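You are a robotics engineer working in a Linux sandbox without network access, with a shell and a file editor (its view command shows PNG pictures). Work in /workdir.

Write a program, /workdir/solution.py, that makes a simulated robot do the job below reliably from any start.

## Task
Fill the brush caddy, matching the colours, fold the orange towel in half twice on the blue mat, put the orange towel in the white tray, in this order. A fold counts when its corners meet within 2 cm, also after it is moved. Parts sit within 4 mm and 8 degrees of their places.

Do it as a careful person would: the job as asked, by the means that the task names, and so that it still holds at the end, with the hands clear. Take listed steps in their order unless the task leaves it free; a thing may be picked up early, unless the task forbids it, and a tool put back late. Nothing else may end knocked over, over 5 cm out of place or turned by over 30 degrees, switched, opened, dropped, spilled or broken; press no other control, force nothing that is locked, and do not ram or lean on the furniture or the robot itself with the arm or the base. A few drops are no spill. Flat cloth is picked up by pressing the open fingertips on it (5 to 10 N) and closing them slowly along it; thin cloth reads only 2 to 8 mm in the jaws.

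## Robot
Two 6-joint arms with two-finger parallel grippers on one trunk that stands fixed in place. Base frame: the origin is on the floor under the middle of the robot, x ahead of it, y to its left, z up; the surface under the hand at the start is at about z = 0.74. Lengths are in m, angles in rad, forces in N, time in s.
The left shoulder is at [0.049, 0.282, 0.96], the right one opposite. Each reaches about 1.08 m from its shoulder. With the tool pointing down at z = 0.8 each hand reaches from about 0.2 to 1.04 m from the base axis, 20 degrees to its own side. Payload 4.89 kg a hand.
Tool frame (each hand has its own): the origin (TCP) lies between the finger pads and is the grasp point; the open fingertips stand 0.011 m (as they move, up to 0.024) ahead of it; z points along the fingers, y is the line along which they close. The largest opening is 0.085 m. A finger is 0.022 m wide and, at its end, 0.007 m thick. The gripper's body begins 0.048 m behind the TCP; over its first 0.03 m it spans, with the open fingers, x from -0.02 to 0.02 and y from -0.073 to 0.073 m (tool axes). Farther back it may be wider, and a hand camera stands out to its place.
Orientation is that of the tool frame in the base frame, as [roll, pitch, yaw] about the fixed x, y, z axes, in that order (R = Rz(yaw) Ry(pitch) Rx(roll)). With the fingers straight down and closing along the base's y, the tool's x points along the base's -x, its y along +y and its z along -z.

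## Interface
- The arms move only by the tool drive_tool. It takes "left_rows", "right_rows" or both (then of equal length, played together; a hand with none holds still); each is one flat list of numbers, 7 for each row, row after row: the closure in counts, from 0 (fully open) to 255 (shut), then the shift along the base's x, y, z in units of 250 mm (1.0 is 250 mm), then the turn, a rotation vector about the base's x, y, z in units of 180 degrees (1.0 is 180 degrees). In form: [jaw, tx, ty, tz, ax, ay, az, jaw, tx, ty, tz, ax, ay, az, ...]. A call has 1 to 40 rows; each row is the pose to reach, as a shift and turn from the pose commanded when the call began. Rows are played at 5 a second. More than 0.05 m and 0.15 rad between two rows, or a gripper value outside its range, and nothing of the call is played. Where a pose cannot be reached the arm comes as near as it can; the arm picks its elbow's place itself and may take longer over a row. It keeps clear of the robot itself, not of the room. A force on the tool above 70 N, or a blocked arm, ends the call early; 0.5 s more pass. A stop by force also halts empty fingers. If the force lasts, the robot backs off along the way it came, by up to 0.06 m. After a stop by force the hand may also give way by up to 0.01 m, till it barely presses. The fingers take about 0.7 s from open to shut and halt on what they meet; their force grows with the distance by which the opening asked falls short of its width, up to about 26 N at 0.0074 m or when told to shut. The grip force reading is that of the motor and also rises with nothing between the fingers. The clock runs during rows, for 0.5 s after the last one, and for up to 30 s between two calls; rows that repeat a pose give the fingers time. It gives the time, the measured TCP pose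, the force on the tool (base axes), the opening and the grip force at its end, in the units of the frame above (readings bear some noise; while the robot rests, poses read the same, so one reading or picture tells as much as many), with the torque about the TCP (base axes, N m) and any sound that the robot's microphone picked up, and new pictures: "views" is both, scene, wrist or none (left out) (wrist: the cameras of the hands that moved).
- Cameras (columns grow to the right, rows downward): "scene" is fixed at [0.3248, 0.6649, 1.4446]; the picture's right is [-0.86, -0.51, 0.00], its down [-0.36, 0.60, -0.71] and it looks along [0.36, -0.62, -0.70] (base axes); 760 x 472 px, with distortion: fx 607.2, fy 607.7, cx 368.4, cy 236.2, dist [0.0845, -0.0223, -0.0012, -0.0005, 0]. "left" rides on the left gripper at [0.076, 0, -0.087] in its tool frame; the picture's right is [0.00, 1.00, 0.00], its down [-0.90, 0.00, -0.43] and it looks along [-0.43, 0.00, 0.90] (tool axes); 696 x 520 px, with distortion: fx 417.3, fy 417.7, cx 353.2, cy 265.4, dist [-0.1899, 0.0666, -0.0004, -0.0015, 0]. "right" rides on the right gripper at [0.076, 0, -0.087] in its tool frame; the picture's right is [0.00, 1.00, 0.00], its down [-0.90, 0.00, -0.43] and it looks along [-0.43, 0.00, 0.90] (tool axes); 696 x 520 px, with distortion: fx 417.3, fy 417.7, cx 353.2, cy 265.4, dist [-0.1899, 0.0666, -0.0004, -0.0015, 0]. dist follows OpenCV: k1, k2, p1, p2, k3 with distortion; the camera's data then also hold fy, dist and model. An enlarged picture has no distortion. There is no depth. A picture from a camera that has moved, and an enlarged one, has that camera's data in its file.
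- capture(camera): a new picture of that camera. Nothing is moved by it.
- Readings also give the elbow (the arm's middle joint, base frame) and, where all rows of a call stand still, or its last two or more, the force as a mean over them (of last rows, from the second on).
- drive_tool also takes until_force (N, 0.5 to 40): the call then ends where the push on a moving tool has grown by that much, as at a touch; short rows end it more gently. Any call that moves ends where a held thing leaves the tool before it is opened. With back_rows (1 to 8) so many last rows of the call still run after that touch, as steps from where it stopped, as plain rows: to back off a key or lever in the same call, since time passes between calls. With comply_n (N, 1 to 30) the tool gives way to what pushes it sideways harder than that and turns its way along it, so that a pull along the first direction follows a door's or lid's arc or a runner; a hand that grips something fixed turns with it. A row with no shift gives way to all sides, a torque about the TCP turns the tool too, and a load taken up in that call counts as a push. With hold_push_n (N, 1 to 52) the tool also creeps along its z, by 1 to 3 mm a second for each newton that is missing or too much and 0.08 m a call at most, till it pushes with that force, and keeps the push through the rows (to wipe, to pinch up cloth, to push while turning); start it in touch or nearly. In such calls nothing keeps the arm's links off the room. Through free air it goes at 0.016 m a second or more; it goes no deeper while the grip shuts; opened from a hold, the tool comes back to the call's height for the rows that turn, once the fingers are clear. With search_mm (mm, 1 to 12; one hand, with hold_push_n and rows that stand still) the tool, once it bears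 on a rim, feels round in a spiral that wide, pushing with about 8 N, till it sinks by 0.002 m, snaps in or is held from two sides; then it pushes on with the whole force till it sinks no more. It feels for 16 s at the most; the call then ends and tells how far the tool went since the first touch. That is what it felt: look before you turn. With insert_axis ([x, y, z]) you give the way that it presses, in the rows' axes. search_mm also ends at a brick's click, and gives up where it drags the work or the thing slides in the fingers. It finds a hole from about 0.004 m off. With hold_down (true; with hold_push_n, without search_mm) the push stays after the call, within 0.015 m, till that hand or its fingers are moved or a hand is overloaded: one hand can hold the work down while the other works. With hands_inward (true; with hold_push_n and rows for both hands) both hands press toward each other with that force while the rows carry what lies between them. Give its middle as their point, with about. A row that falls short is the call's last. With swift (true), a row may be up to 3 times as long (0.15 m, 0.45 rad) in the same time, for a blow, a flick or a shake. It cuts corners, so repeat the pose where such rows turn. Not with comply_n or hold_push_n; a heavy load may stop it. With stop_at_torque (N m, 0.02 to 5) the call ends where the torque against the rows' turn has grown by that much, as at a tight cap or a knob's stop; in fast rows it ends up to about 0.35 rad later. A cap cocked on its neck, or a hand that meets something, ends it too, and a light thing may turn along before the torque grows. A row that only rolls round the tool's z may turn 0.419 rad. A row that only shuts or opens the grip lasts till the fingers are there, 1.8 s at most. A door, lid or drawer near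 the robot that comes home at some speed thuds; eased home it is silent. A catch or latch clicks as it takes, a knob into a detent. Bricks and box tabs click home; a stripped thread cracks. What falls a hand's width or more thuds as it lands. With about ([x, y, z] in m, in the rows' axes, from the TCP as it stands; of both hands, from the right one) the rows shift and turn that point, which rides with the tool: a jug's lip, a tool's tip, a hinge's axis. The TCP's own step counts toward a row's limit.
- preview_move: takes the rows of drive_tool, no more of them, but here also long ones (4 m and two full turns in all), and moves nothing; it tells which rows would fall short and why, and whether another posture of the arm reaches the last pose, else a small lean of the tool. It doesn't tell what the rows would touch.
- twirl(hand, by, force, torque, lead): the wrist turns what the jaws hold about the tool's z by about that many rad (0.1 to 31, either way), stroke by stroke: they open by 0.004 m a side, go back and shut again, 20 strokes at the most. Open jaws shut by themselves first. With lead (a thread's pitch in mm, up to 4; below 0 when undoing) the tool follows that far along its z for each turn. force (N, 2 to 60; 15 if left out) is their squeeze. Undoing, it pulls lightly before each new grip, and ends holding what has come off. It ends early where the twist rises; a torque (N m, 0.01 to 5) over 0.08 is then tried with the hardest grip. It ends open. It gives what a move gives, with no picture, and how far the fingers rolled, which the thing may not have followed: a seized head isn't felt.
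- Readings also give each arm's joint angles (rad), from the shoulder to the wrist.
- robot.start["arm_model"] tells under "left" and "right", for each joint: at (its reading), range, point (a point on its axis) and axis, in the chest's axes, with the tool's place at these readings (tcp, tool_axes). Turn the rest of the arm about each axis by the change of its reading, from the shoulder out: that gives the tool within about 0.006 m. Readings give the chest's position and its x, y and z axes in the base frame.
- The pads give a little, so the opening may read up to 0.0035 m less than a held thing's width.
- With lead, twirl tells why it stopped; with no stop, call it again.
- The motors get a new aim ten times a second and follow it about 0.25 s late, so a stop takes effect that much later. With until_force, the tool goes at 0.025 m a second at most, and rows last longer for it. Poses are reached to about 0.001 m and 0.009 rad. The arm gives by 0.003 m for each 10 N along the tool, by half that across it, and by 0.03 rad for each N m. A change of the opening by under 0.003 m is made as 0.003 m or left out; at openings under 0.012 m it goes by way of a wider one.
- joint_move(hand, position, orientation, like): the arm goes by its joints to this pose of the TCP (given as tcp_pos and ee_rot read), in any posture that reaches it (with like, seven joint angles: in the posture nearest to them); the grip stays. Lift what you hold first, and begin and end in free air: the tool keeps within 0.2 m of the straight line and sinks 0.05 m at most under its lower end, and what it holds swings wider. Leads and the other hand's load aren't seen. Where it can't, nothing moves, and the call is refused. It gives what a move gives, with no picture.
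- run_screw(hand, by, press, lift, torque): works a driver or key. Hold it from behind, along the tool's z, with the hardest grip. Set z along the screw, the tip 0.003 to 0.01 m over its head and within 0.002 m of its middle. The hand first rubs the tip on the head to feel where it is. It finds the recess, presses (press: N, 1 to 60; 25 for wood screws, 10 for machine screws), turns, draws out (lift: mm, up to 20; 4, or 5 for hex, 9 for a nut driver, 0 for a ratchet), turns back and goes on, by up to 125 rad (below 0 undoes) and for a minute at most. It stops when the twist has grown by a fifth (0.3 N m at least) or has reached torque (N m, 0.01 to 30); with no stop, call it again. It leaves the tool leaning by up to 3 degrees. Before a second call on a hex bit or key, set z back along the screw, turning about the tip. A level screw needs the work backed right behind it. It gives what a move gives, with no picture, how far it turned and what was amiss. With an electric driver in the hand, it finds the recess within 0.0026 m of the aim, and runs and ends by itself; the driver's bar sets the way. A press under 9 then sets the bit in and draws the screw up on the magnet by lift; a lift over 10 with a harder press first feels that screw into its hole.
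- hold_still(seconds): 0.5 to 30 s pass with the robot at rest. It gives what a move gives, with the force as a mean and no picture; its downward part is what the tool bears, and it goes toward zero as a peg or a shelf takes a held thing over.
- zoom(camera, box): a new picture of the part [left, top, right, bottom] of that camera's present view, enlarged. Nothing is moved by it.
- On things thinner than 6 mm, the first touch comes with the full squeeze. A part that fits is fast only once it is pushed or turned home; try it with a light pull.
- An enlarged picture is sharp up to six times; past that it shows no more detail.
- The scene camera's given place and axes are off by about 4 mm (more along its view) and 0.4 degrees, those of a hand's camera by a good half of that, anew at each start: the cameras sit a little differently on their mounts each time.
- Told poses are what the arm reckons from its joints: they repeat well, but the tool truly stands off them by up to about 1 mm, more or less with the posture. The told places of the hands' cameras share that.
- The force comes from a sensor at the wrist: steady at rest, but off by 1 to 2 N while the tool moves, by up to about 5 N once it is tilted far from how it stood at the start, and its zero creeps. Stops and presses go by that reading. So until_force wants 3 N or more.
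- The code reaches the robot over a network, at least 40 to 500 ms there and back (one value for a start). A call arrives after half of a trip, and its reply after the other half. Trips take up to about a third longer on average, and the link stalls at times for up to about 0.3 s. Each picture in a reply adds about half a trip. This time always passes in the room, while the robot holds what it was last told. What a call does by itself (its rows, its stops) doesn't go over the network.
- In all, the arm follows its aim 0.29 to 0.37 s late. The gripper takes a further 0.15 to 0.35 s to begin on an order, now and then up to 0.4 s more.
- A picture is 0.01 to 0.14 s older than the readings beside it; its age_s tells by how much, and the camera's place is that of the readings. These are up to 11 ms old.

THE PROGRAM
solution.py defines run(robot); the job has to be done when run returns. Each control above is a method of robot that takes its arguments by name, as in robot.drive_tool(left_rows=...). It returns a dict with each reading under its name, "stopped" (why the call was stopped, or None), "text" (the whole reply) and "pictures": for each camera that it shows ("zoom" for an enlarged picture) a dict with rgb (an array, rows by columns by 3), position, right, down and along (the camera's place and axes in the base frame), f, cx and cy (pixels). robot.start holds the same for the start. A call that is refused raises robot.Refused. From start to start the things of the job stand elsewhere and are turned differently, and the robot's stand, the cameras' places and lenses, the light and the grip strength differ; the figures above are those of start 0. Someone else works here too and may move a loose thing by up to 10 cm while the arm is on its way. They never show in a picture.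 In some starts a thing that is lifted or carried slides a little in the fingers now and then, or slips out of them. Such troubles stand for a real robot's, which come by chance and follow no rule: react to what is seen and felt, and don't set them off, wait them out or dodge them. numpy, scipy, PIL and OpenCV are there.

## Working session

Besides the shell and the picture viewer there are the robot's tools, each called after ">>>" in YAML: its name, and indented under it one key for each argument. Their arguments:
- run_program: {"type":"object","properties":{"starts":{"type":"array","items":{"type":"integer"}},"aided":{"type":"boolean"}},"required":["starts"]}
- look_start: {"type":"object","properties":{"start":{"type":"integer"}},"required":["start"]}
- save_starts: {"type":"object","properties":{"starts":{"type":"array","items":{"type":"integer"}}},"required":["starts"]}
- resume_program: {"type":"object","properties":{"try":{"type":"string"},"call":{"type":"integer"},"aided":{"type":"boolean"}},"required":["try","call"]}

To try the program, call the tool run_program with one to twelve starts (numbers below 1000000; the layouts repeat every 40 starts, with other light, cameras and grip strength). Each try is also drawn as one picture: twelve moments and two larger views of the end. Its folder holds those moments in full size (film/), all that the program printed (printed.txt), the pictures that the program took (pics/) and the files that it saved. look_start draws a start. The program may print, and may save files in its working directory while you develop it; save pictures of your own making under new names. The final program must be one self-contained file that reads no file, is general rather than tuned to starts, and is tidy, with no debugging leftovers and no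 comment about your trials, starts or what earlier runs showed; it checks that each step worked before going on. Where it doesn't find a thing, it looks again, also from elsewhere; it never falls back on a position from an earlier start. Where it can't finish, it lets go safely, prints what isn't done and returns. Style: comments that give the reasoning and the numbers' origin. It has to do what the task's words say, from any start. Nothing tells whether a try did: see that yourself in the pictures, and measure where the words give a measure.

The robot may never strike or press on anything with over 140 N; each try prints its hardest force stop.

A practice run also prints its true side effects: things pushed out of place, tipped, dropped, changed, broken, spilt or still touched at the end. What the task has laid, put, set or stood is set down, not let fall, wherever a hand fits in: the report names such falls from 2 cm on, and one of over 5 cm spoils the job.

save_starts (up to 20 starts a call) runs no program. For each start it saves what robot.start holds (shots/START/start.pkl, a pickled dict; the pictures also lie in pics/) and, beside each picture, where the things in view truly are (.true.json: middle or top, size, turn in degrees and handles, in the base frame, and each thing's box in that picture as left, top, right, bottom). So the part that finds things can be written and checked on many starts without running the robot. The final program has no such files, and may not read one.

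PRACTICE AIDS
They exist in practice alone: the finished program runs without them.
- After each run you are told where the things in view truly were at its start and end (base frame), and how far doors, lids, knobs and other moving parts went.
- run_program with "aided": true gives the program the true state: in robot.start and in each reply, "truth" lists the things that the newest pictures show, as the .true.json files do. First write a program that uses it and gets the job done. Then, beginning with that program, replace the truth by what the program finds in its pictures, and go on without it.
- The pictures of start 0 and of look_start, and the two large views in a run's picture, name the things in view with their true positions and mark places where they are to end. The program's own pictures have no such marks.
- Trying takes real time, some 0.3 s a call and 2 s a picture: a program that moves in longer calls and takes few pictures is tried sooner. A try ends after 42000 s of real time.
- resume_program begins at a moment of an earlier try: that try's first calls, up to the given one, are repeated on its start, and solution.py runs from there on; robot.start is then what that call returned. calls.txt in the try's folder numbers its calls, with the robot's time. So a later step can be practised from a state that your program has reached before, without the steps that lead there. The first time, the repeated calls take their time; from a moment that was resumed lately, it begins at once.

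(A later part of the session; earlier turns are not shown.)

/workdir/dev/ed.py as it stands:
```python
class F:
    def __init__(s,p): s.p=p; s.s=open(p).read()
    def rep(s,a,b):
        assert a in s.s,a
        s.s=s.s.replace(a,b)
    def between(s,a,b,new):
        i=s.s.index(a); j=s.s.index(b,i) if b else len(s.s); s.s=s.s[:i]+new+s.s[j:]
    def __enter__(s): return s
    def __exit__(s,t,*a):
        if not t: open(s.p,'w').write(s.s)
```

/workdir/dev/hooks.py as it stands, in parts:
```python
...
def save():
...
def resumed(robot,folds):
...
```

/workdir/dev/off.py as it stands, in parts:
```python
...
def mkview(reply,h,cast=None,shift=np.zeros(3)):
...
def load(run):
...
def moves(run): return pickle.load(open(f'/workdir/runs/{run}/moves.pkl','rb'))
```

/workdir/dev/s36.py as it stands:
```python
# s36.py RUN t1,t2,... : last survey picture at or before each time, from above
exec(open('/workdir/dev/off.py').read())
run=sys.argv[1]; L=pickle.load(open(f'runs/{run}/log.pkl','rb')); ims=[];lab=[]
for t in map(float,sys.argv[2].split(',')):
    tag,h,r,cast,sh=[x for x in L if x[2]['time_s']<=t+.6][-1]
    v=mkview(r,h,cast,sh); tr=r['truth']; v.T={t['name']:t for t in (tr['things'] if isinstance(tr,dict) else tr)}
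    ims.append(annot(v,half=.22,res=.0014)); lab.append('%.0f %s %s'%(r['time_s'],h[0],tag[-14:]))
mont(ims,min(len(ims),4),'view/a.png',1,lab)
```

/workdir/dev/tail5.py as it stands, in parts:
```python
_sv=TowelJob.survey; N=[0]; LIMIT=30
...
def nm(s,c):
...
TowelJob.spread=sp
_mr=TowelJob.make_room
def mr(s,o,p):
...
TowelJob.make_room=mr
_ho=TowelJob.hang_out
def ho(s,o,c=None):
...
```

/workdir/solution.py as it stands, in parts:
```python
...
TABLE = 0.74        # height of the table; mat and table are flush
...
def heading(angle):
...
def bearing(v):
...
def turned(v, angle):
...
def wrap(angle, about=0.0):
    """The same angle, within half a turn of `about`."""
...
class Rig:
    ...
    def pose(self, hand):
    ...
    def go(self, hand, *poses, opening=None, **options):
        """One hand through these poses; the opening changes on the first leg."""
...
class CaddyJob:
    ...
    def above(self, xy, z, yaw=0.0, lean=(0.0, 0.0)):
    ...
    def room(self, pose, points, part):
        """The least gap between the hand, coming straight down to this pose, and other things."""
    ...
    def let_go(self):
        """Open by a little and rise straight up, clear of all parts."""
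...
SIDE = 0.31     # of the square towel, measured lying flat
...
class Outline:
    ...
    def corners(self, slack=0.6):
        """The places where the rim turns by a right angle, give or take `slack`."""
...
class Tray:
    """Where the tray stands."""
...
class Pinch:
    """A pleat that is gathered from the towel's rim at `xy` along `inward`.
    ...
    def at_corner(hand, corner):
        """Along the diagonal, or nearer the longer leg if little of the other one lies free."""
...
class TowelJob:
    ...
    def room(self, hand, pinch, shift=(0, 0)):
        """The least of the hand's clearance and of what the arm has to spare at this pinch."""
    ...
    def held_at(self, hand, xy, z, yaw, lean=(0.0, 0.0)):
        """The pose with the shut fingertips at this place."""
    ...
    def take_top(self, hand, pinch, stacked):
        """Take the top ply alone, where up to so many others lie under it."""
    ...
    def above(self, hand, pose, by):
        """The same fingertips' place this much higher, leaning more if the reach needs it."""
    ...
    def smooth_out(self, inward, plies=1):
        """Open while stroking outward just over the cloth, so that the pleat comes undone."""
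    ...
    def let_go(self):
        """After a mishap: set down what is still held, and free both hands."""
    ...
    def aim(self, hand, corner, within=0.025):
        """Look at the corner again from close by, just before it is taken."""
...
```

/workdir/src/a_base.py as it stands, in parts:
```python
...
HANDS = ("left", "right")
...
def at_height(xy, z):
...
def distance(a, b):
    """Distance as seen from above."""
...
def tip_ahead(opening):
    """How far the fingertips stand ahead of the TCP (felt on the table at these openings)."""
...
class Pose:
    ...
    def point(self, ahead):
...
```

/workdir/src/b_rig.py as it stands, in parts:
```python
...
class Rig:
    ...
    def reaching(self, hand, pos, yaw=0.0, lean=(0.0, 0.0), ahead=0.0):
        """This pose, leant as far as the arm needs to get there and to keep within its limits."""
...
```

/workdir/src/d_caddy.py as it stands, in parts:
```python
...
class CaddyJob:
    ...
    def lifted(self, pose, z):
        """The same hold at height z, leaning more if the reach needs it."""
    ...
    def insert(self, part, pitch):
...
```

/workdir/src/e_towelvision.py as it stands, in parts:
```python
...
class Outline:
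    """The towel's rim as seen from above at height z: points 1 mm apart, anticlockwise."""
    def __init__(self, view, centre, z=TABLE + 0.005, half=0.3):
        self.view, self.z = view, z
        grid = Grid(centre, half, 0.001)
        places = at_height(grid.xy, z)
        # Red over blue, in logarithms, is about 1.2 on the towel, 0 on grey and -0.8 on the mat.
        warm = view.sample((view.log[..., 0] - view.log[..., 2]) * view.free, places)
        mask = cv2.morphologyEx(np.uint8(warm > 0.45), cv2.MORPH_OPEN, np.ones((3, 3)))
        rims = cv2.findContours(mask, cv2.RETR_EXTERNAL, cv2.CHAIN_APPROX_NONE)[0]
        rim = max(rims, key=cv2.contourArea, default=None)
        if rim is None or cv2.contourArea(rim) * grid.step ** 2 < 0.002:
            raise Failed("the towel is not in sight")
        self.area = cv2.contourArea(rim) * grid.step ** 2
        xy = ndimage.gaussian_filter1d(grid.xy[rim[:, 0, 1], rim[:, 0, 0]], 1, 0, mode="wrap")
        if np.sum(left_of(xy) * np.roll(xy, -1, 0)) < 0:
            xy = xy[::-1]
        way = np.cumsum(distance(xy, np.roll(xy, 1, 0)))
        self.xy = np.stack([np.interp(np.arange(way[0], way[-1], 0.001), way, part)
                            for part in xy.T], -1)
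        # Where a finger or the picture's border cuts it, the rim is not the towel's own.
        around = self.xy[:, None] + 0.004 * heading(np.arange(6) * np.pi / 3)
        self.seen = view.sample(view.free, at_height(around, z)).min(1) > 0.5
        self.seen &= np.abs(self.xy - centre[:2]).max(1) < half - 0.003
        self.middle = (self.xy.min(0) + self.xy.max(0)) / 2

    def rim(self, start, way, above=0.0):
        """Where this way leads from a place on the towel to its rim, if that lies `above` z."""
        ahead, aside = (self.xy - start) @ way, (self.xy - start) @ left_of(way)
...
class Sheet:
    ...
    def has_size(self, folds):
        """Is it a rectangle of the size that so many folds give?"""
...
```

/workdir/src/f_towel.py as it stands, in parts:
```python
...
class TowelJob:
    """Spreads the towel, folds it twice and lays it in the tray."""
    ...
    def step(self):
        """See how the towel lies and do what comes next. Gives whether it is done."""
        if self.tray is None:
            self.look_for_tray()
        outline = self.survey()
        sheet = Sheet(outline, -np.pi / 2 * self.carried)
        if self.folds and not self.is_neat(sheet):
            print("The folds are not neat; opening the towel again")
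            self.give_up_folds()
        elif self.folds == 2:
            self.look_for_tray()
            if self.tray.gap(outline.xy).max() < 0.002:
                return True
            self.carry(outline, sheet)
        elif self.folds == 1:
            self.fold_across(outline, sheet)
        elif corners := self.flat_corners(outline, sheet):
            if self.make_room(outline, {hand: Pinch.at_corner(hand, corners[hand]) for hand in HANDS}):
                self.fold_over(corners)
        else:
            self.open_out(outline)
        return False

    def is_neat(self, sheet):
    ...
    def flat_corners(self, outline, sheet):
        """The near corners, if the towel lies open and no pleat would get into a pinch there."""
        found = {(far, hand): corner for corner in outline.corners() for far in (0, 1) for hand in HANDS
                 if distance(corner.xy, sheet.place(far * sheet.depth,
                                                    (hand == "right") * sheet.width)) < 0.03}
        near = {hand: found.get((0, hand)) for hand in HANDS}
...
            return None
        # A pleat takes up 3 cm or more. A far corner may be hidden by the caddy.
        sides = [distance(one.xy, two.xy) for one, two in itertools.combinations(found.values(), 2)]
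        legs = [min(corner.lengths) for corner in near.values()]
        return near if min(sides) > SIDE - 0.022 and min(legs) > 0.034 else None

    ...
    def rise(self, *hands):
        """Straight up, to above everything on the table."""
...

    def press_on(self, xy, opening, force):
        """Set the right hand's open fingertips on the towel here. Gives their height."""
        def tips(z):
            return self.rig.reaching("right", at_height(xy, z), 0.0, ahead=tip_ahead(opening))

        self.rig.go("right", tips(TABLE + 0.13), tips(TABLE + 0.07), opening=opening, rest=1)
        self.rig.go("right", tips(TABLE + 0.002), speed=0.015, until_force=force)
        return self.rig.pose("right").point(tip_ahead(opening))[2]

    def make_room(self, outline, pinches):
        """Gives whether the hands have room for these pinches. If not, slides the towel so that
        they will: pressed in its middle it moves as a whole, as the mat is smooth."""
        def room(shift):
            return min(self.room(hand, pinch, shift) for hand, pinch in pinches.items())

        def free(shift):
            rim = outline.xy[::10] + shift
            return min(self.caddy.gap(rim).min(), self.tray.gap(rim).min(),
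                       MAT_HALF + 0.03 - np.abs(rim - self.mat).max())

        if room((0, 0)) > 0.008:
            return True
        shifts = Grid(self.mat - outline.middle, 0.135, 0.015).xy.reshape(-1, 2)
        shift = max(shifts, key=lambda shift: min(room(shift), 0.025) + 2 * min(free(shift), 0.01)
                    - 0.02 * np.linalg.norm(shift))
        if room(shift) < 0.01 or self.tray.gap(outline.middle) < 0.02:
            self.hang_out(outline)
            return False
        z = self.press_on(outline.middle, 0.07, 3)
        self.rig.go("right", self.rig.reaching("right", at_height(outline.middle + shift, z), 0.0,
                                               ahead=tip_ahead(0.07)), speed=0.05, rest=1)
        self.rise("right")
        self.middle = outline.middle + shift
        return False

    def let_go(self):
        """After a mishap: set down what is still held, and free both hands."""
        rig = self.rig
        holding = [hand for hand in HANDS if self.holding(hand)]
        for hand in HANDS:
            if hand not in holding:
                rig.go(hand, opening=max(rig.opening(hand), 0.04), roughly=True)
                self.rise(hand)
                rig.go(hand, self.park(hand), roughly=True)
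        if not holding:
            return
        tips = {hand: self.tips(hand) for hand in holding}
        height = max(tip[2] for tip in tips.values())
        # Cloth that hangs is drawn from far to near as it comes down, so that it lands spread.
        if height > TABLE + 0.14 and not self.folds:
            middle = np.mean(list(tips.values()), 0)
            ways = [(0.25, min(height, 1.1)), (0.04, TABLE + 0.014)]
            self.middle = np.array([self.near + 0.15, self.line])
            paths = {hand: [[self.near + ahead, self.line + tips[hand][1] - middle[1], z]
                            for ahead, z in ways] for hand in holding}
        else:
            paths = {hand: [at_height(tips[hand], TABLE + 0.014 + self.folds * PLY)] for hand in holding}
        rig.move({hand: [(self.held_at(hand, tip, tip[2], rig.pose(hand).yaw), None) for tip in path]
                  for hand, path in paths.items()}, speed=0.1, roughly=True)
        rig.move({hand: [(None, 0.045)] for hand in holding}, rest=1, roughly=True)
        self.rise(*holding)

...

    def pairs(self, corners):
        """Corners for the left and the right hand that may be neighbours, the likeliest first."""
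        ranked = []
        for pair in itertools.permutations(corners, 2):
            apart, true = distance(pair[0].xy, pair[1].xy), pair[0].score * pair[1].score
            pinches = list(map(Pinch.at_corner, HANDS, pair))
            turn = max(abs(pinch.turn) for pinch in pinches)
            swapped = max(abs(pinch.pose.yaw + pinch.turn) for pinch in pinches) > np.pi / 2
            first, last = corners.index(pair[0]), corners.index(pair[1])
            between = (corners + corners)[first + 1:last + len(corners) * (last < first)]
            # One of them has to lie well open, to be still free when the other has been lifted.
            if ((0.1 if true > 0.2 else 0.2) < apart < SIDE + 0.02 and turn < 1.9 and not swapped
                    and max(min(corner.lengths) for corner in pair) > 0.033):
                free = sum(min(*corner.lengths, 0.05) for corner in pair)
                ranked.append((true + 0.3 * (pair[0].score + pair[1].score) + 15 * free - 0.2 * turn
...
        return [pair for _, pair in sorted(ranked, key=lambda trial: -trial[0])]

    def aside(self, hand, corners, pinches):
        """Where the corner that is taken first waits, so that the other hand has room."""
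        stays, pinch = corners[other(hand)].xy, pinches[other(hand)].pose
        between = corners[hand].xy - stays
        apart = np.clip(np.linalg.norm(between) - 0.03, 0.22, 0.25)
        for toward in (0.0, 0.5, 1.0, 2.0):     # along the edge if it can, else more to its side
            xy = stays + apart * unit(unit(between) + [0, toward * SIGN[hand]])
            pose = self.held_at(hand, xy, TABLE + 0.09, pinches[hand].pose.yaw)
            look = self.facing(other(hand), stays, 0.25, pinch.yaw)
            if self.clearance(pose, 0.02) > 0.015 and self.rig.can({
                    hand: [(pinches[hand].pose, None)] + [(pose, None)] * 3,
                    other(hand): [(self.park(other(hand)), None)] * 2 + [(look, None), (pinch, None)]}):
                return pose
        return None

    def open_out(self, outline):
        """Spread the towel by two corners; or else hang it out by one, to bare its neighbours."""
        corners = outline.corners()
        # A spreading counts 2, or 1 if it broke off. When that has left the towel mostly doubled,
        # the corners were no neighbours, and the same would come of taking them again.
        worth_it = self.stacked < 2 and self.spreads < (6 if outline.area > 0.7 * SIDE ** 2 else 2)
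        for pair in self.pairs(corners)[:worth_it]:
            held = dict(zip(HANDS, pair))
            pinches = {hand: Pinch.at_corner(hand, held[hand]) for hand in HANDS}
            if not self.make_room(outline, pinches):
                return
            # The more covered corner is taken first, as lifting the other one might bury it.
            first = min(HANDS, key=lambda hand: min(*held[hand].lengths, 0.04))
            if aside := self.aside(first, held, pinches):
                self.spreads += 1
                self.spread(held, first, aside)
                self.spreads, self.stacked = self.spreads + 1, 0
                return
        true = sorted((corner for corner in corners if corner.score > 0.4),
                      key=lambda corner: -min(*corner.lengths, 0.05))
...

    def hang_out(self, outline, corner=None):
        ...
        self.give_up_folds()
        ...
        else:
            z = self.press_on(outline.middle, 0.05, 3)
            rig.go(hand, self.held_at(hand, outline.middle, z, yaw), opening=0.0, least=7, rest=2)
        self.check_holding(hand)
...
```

>>> resume_program:
  try: "058_start96"
  call: 144
  aided: true

```text
start 96: the program ran to its end; ended at 1228 s after 442 calls; force stops 0; side effects: none; picture: runs/062_start96/film.png
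truly, at the start (base frame, m): brush caddy middle [0.829, 0.141, 0.758], turned -81.0 degrees; red dauber brush middle [0.624, 0.354, 0.784], turned 154.0 degrees; green dauber brush middle [0.711, 0.254, 0.784], turned 159.0 degrees; yellow dauber brush middle [0.697, 0.153, 0.784], turned 42.0 degrees; black dauber brush middle [0.68, 0.338, 0.784], turned -162.0 degrees; teal bottle middle [0.614, 0.223, 0.79], turned -31.0 degrees; purple bottle middle [0.568, 0.163, 0.79], turned -85.0 degrees; orange towel middle [0.845, -0.115, 0.759], its own corners [[0.796, -0.014, 0.743], [0.762, -0.122, 0.743], [0.825, -0.258, 0.743], [0.844, -0.037, 0.775]], 32% lying open; blue mat top [0.745, -0.08, 0.74], turned 90.0 degrees; tray top [0.705, -0.43, 0.744], turned -90.0 degrees; white tray middle [0.705, -0.43, 0.755], turned -90.0 degrees
truly, at the end (base frame, m): brush caddy middle [0.828, 0.141, 0.758], turned -81.0 degrees; red dauber brush middle [0.792, 0.192, 0.792], turned 143.0 degrees; green dauber brush middle [0.8, 0.136, 0.792], turned 117.0 degrees; yellow dauber brush middle [0.809, 0.081, 0.792], turned 4.0 degrees; black dauber brush middle [0.855, 0.145, 0.792], turned -150.0 degrees; teal bottle middle [0.847, 0.201, 0.798], turned -82.0 degrees; purple bottle middle [0.864, 0.09, 0.798], turned -92.0 degrees; orange towel middle [0.66, -0.172, 0.752], its own corners [[0.578, -0.237, 0.745], [0.589, -0.248, 0.743], [0.578, -0.223, 0.764], [0.578, -0.237, 0.765]], 27% lying open; blue mat top [0.745, -0.08, 0.74], turned 90.0 degrees; tray top [0.705, -0.43, 0.744], turned -90.0 degrees; white tray middle [0.705, -0.43, 0.755], turned -90.0 degrees
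t323 f2 (3,10)(0,-6)(-2,-1)(-3,-3) max 16 est 19 | 
The folds are not neat; opening the towel again
t328 open 0.26 162x171 0.95 | hang 1 peel3+ t359 open 0.4 436x142 0.62 | hang 0 peel1+ t392 open 0.41 441x140 0.63 | spread 3? 2 t444 open 0.68 312x301 0.72 | spread 3? 2 t492 open 0.76 313x310 0.77 | spread 3? 2 t544 open 0.76 314x312 0.77 | hang 1 t580 open 0.65 411x225 0.70 | spread 1 0? the hands would meet; looking again
t615 open 0.73 326x312 0.71 | spread 1 0? a corner of the towel is not where it should be; looking again
t647 open 0.73 402x250 0.72 | spread 1? 0? the hands would meet; looking again
t683 open 0.71 355x262 0.74 | hang 3 peel1- peel1+ t729 open 0.55 414x213 0.62 | spread 3 0? the hands would meet; looking again
t761 open 0.56 408x210 0.64 | spread 3 0? the hands would meet; looking again
t794 open 0.56 410x211 0.64 | hang 3 t828 open 0.59 306x314 0.59 | spread 3 2 t878 open 1.0 318x317 0.97 | t912 f1 (-3,-12)(-4,3) | t954 f2 (3,9)(1,-3)(-4,0)(2,-6) max 15 est 16 | 
The folds are not neat; opening the towel again
t959 open 0.27 162x169 0.95 | hang 0? peel3+ t992 open 0.29 197x170 0.84 | spread 1? 0 a corner of the towel is not where it should be; looking again
t1025 open 0.3 182x196 0.83 | spread 1? 3 the hands would meet; looking again
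t1061 open 0.37 199x234 0.77 | hang 3 t1095 open 0.41 357x179 0.62 | spread 3 0 t1147 open 0.95 318x317 0.92 | t1182 f1 (1,-4)(10,-11) | t1223 f2 (-3,-1)(8,-12)(-3,13)(-3,-1) max 27 est 21 | 
The folds are not neat; opening the towel again
t1228 open 0.27 165x167 0.96 | limit
```

```bash
cd /workdir && python dev/s36.py 062_start96 359,392,444,544,580,615,729,828,992,1095,1147,1182
```

```text
(no output)
```

View /workdir/view/a.png

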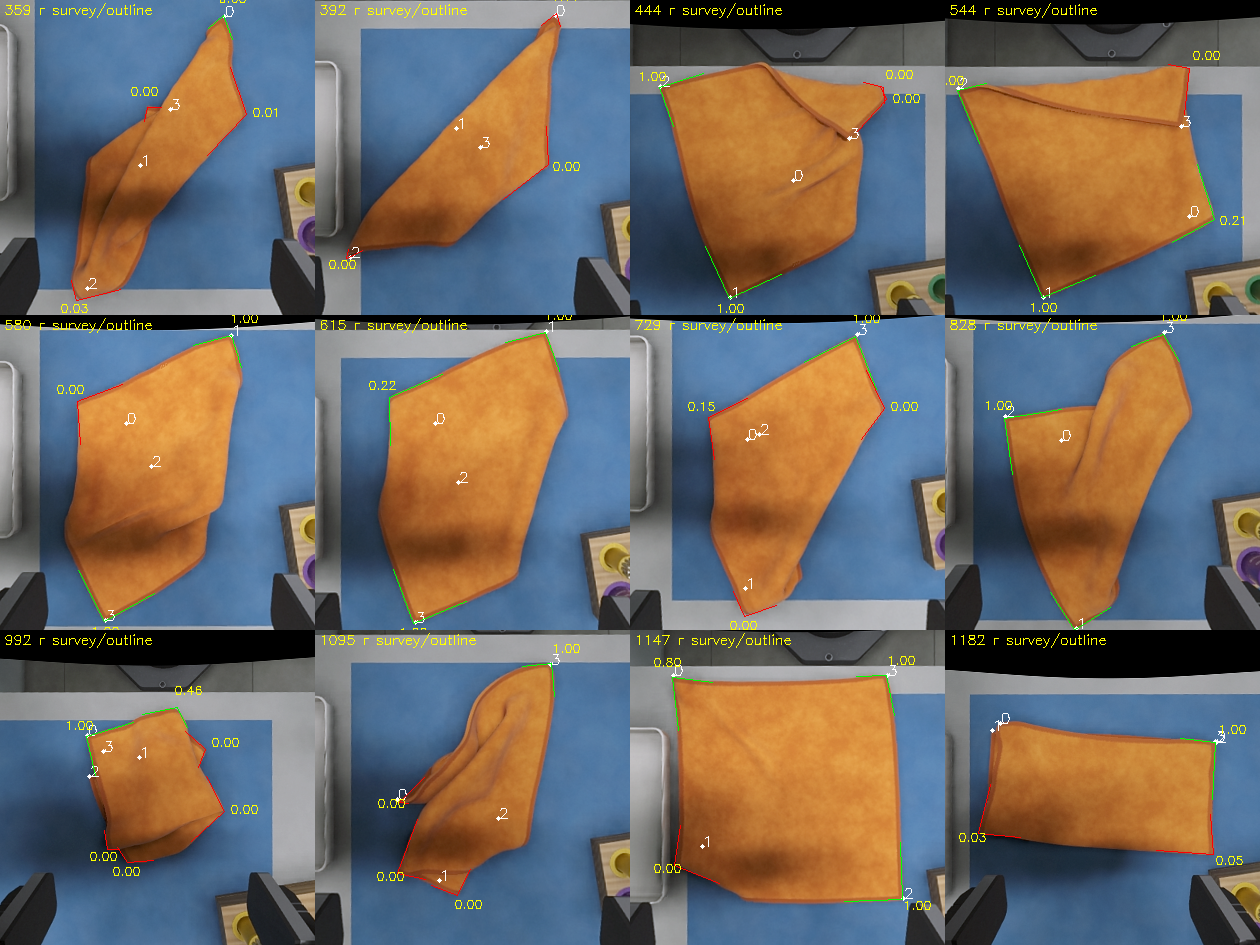

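```bash
cd /workdir && cat > dev/x10.py <<'EOF'
def run(robot):
    job=resumed(robot,0); rig=job.rig; hand='right'
    job.tray=Tray(job.mat+[-.04,-.35],0); job.stacked=3
    todo=[90,135,45,180,90,135,45,-90,-135,-45,-90,225,90,135]
    try:
      outline=_sv(job)
      for n in range(14):
        try:
            true=sorted((c for c in outline.corners() if c.score>.4),key=lambda c:-min(*c.lengths,.05)-.001*np.sin(7*n+c.xy[0]*99))
            true=[c for c in true if job.room(hand,Pinch.at_corner(hand,c))>.006] or sorted(outline.corners(),key=lambda c:c.xy[0])
            pinch=job.aim(hand,true[0]); name=nm(job,true[0])
            job.take_top(hand,pinch,job.stacked); job.stacked=0
            end,axis=np.array([job.near+.01,job.line+.09]),heading(-.5)
            Y=lambda tw:wrap(bearing(axis)+np.radians(tw)+pinch.pose.yaw-bearing(pinch.inward))
            tw=next((t for t in todo if abs(Y(t))<2.25),None)
            if tw is None: tw=next(t for t in (90,-90) if abs(Y(t))<2.25)
            else: todo.remove(tw)
            yaw=Y(tw)
            rig.go(hand,job.above(hand,rig.pose(hand),.2),*(job.held_at(hand,end+a*axis,TABLE+z,yaw) for a,z in ((.2,.46),(.36,.45))),speed=.15,rest=8)
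            rig.go(hand,*(job.held_at(hand,end+a*axis,TABLE+z,yaw) for a,z in ((.36,.39),(.05,.05),(0,.012))),speed=.12)
            job.smooth_out({hand:turned(axis,np.radians(tw))}); job.middle=end+.17*axis
        except Failed as e:
            print(e); job.let_go(); tw=name=None
        outline=_sv(job)
        print(n,name,'tw',tw,'t%.0f'%rig.reading['time_s'],'%.2f'%(outline.area/SIDE**2),[nm(job,c) for c in outline.corners() if c.score>.4])
    finally: save()
EOF
cat src/*.py dev/hooks.py dev/tail5.py dev/x10.py > solution.py; python -c "import solution"
```

```text
(no output)
```

>>> resume_program:
  try: "058_start96"
  call: 144
  aided: true

```text
start 96: the program ran to its end; ended at 801 s after 185 calls; force stops 0; side effects: none; picture: runs/063_start96/film.png
truly, at the start (base frame, m): brush caddy middle [0.829, 0.141, 0.758], turned -81.0 degrees; red dauber brush middle [0.624, 0.354, 0.784], turned 154.0 degrees; green dauber brush middle [0.711, 0.254, 0.784], turned 159.0 degrees; yellow dauber brush middle [0.697, 0.153, 0.784], turned 42.0 degrees; black dauber brush middle [0.68, 0.338, 0.784], turned -162.0 degrees; teal bottle middle [0.614, 0.223, 0.79], turned -31.0 degrees; purple bottle middle [0.568, 0.163, 0.79], turned -85.0 degrees; orange towel middle [0.845, -0.115, 0.759], its own corners [[0.796, -0.014, 0.743], [0.762, -0.122, 0.743], [0.825, -0.258, 0.743], [0.844, -0.037, 0.775]], 32% lying open; blue mat top [0.745, -0.08, 0.74], turned 90.0 degrees; tray top [0.705, -0.43, 0.744], turned -90.0 degrees; white tray middle [0.705, -0.43, 0.755], turned -90.0 degrees
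truly, at the end (base frame, m): brush caddy middle [0.828, 0.141, 0.758], turned -81.0 degrees; red dauber brush middle [0.792, 0.192, 0.792], turned 143.0 degrees; green dauber brush middle [0.8, 0.136, 0.792], turned 117.0 degrees; yellow dauber brush middle [0.809, 0.081, 0.792], turned 4.0 degrees; black dauber brush middle [0.855, 0.145, 0.792], turned -150.0 degrees; teal bottle middle [0.847, 0.201, 0.798], turned -82.0 degrees; purple bottle middle [0.864, 0.09, 0.798], turned -92.0 degrees; orange towel middle [0.713, -0.126, 0.748], its own corners [[0.859, -0.051, 0.743], [0.877, -0.201, 0.753], [0.713, -0.166, 0.743], [0.567, 0.012, 0.749]], 57% lying open; blue mat top [0.745, -0.08, 0.74], turned 90.0 degrees; tray top [0.705, -0.43, 0.744], turned -90.0 degrees
peel3+ 0 1 tw 90 t353 0.39 ['1?']
1 1? tw 135 t385 0.36 ['2']
2 2 tw 45 t420 0.32 []
3 2? tw 180 t457 0.53 ['2']
4 2 tw 45 t489 0.51 ['2']
5 2 tw 90 t523 0.53 ['1', '2']
6 2 tw 135 t556 0.39 ['2']
7 2 tw -135 t595 0.49 ['0', '2']
8 2 tw 225 t633 0.46 ['1', '2']
9 1 tw 90 t668 0.34 []
10 1 tw 135 t704 0.37 []
11 1 tw 90 t737 0.38 ['3', '1']
12 3 tw 90 t770 0.53 ['1', '3']
13 3 tw -90 t801 0.57 ['1', '0', '3']
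```

```bash
cd /workdir && sed -i 's/half=.22,res=.0014/half=.22,res=float(os.environ.get("RES",.0014))/; s/min(len(ims),4)/min(len(ims),int(os.environ.get("COLS",4)))/' dev/s36.py && RES=.0019 COLS=6 python dev/s36.py 063_start96 353,385,420,457,489,523,556,595,633,668,770,801
```

```text
(no output)
```

View /workdir/view/a.png

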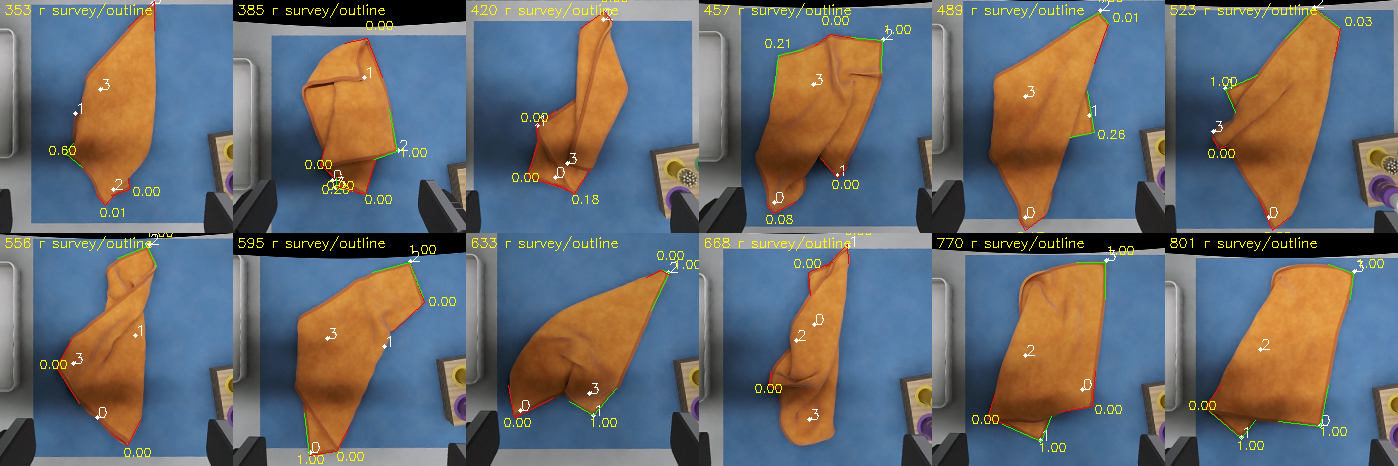

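```bash
cd /workdir && cat > /tmp/p.py <<'EOF'
s=open('/workdir/dev/s38.py').read(); exec(s[:s.index('G=coll')])
np.set_printoptions(precision=2)
M=moves('062_start96')
for (t0,_,a),(tag,goal,b) in zip(M,M[1:]):
    if 'let_go' in tag and 'let_go' not in t0: print(round(a['time_s']),t0,[(pose(a,h).pos,round(pose(a,h).yaw,2)) for h in HANDS])
EOF
python /tmp/p.py
```

```text
599 aim [(array([ 0.55, -0.03,  0.85]), 1.05), (array([ 0.64, -0.25,  0.89]), -0.6)]
632 aim [(array([ 0.51, -0.02,  0.85]), 1.08), (array([ 0.64, -0.25,  0.89]), -0.57)]
674 sp/spread/take_top/pinch [(array([0.49, 0.01, 0.85]), 0.84), (array([ 0.54, -0.16,  0.79]), -0.49)]
746 aim [(array([ 0.59, -0.04,  0.86]), 1.21), (array([ 0.74, -0.26,  0.89]), -0.5)]
778 aim [(array([ 0.56, -0.04,  0.85]), 1.23), (array([ 0.72, -0.25,  0.89]), -0.48)]
1010 aim [(array([0.49, 0.08, 0.85]), 0.74), (array([ 0.6 , -0.16,  0.89]), -0.53)]
1050 sp/spread/take_top/pinch [(array([0.61, 0.06, 0.79]), -0.5), (array([ 0.51, -0.06,  0.85]), -0.21)]
```

```bash
cd /workdir && cp src/f_towel.py /tmp/f_old.py && cat > /tmp/e.py <<'EOF'
import sys; sys.path.insert(0,'dev')
from ed import F
with F('src/e_towelvision.py') as f:
    f.rep('''        self.middle = (self.xy.min(0) + self.xy.max(0)) / 2
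''','''        self.middle = (self.xy.min(0) + self.xy.max(0)) / 2
        depth = ndimage.distance_transform_edt(cv2.drawContours(0 * mask, [rim], 0, 1, -1))
        self.core = np.average(grid.xy, (0, 1), np.dstack([depth ** 2] * 2))    # well on the cloth
''')
with F('src/f_towel.py') as f:
    f.between('''    def press_on(self''','''    def make_room(self''','''    def press_on(self, xy, opening, yaw=0.0):
        """Set the right hand's open fingertips lightly on the towel here. Gives their height."""
        def tips(z):
            return self.rig.reaching("right", at_height(xy, z), yaw, ahead=tip_ahead(opening))

        self.rig.go("right", tips(TABLE + 0.13), tips(TABLE + 0.07), opening=opening, rest=1)
        self.rig.go("right", tips(TABLE + 0.002), speed=0.015, until_force=3)
        return self.rig.pose("right").point(tip_ahead(opening))[2]

    def shove(self, outline, shift, turn=0.0):
        """Slide and turn the towel. Pressed in its middle it moves as a whole, as the mat is smooth."""
        tips = at_height(outline.core + shift, self.press_on(outline.core, 0.07, -turn / 2))
        self.rig.go("right", self.rig.reaching("right", tips, turn / 2, ahead=tip_ahead(0.07)),
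                    speed=0.05, turn=0.3, rest=1)
        self.rise("right")
        self.middle = outline.middle + shift

''')
    f.rep('''If not, slides the towel so that
        they will: pressed in its middle it moves as a whole, as the mat is smooth."""''','''If not, slides the towel so that
        they will."""''')
    f.between('''            return False
        z = self.press_on(outline.middle, 0.07, 3)''','''    def let_go(self)''','''        else:
            self.shove(outline, shift)
        return False

''')
    f.rep('''            z = self.press_on(outline.middle, 0.05, 3)
            rig.go(hand, self.held_at(hand, outline.middle, z, yaw)''','''            z = self.press_on(outline.core, 0.05)
            rig.go(hand, self.held_at(hand, outline.core, z, yaw)''')
    f.between('''    def pairs(self, corners):''','''    def aside(self''','''    def best_pair(self, corners):
        """The corners for the left and the right hand that are likeliest to be neighbours."""
        ranked = [(-np.inf, None)]
        for pair in itertools.permutations(corners, 2):
            apart, true = distance(pair[0].xy, pair[1].xy), pair[0].score * pair[1].score
            turn = max(abs(pinch.turn) for pinch in map(Pinch.at_corner, HANDS, pair))
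            first, last = corners.index(pair[0]), corners.index(pair[1])
            between = (corners + corners)[first + 1:last + len(corners) * (last < first)]
            # Two true corners a side apart are neighbours for sure. Others are a guess, and what
            # a guess has once left doubled would come out the same again.
            sure = true > 0.2 and apart > SIDE - 0.04
            # One of them has to lie well open, to be still free when the other has been lifted.
            if (self.spreads < (6 if sure else 2) and (sure or turn < 1.9)
                    and (0.1 if true > 0.2 else 0.2) < apart < SIDE + 0.02
                    and max(min(corner.lengths) for corner in pair) > 0.033):
                free = sum(min(*corner.lengths, 0.05) for corner in pair)
                ranked.append((true + 0.3 * (pair[0].score + pair[1].score) + 15 * free - 0.2 * turn
                               - sum(corner.score for corner in between), pair))
        return max(ranked, key=lambda trial: trial[0])[1]

''')
    f.between('''        # A spreading counts 2''','''            if not self.make_room(outline, pinches):
                return
            # The more''','''        if self.stacked < 2 and (pair := self.best_pair(corners)):
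            held = dict(zip(HANDS, pair))
            pinches = {hand: Pinch.at_corner(hand, held[hand]) for hand in HANDS}
            if max(abs(pinch.turn) for pinch in pinches.values()) > 1.35:
                self.spreads += 0.5
                turn = bearing(sum(heading(pinch.turn) for pinch in pinches.values()))
                self.shove(outline, [self.near + SIDE / 2, self.line] - outline.core, turn)
                return
''')
    f.rep("if not (sheet.has_size(0) and all(near.values())):","if not (sheet.has_size(0) and sheet.fill > 0.93 and all(near.values())):")
with F('dev/tail5.py') as f:
    f.between("_mr=TowelJob.make_room","_ho=TowelJob","""_sh=TowelJob.shove
def sh(s,o,shift,turn=0.):
    print('shove',np.round(shift,2),'%.1f'%turn if turn else '',end=' '); return _sh(s,o,shift,turn)
TowelJob.shove=sh
""")
EOF
python /tmp/e.py; cat > dev/s39.py <<'EOF'
# choice of pair on the first heap of each logged run
exec(open('/workdir/dev/off.py').read())
job=TowelJob.__new__(TowelJob); job.spreads=0; out=[]
for pat in sys.argv[1:]:
  for run in sorted(glob.glob('runs/'+pat+'*')):
    L=pickle.load(open(run+'/log.pkl','rb')); k=[i for i,x in enumerate(L) if 'spread' in x[0]][0]
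    tag,h,r,cast,sh=[x for x in L[:k] if x[0].endswith('survey')][-1]
    tr=r['truth']; T={t['name']:t for t in (tr['things'] if isinstance(tr,dict) else tr)}['orange towel']; oc=np.array(T['own_corners'])
    o=Outline(mkview(r,h,cast,sh),np.array(T['centre'][:2])); p=job.best_pair(o.corners())
    out.append(''.join('%d%s'%(distance(oc,c.xy).argmin(),'' if distance(oc,c.xy).min()<.012 else '?') for c in p)+':%.1f,%.1f'%tuple(q.turn for q in map(Pinch.at_corner,HANDS,p)))
print(*out)
EOF
python dev/s39.py 045 046 058
```

```text
12:-0.5,-0.4 12:-0.7,-0.5 12:-0.9,-0.7 12:-0.7,-0.4 12:-0.5,-0.3 12:-0.9,-0.7 12:-0.8,-0.5 12:-0.8,-0.7 12:-1.1,-0.9 12:-1.0,-0.9 12:-1.1,-0.9 12:-0.6,-0.5 12:-0.9,-0.6 12:-0.9,-0.5 12:-0.3,0.0 12:-0.7,-0.5 12:-0.9,-0.6 12:-0.7,-0.6 12:-0.5,-0.3 12:-0.8,-0.7 12:-0.7,-0.5 12:-1.1,-0.9 12:-1.0,-0.9 12:-1.1,-0.9 12:-0.6,-0.5 12:-0.9,-0.6 12:-0.3,0.0 12:-0.5,-0.3 12:-0.8,-0.7 12:-0.3,-0.2
```

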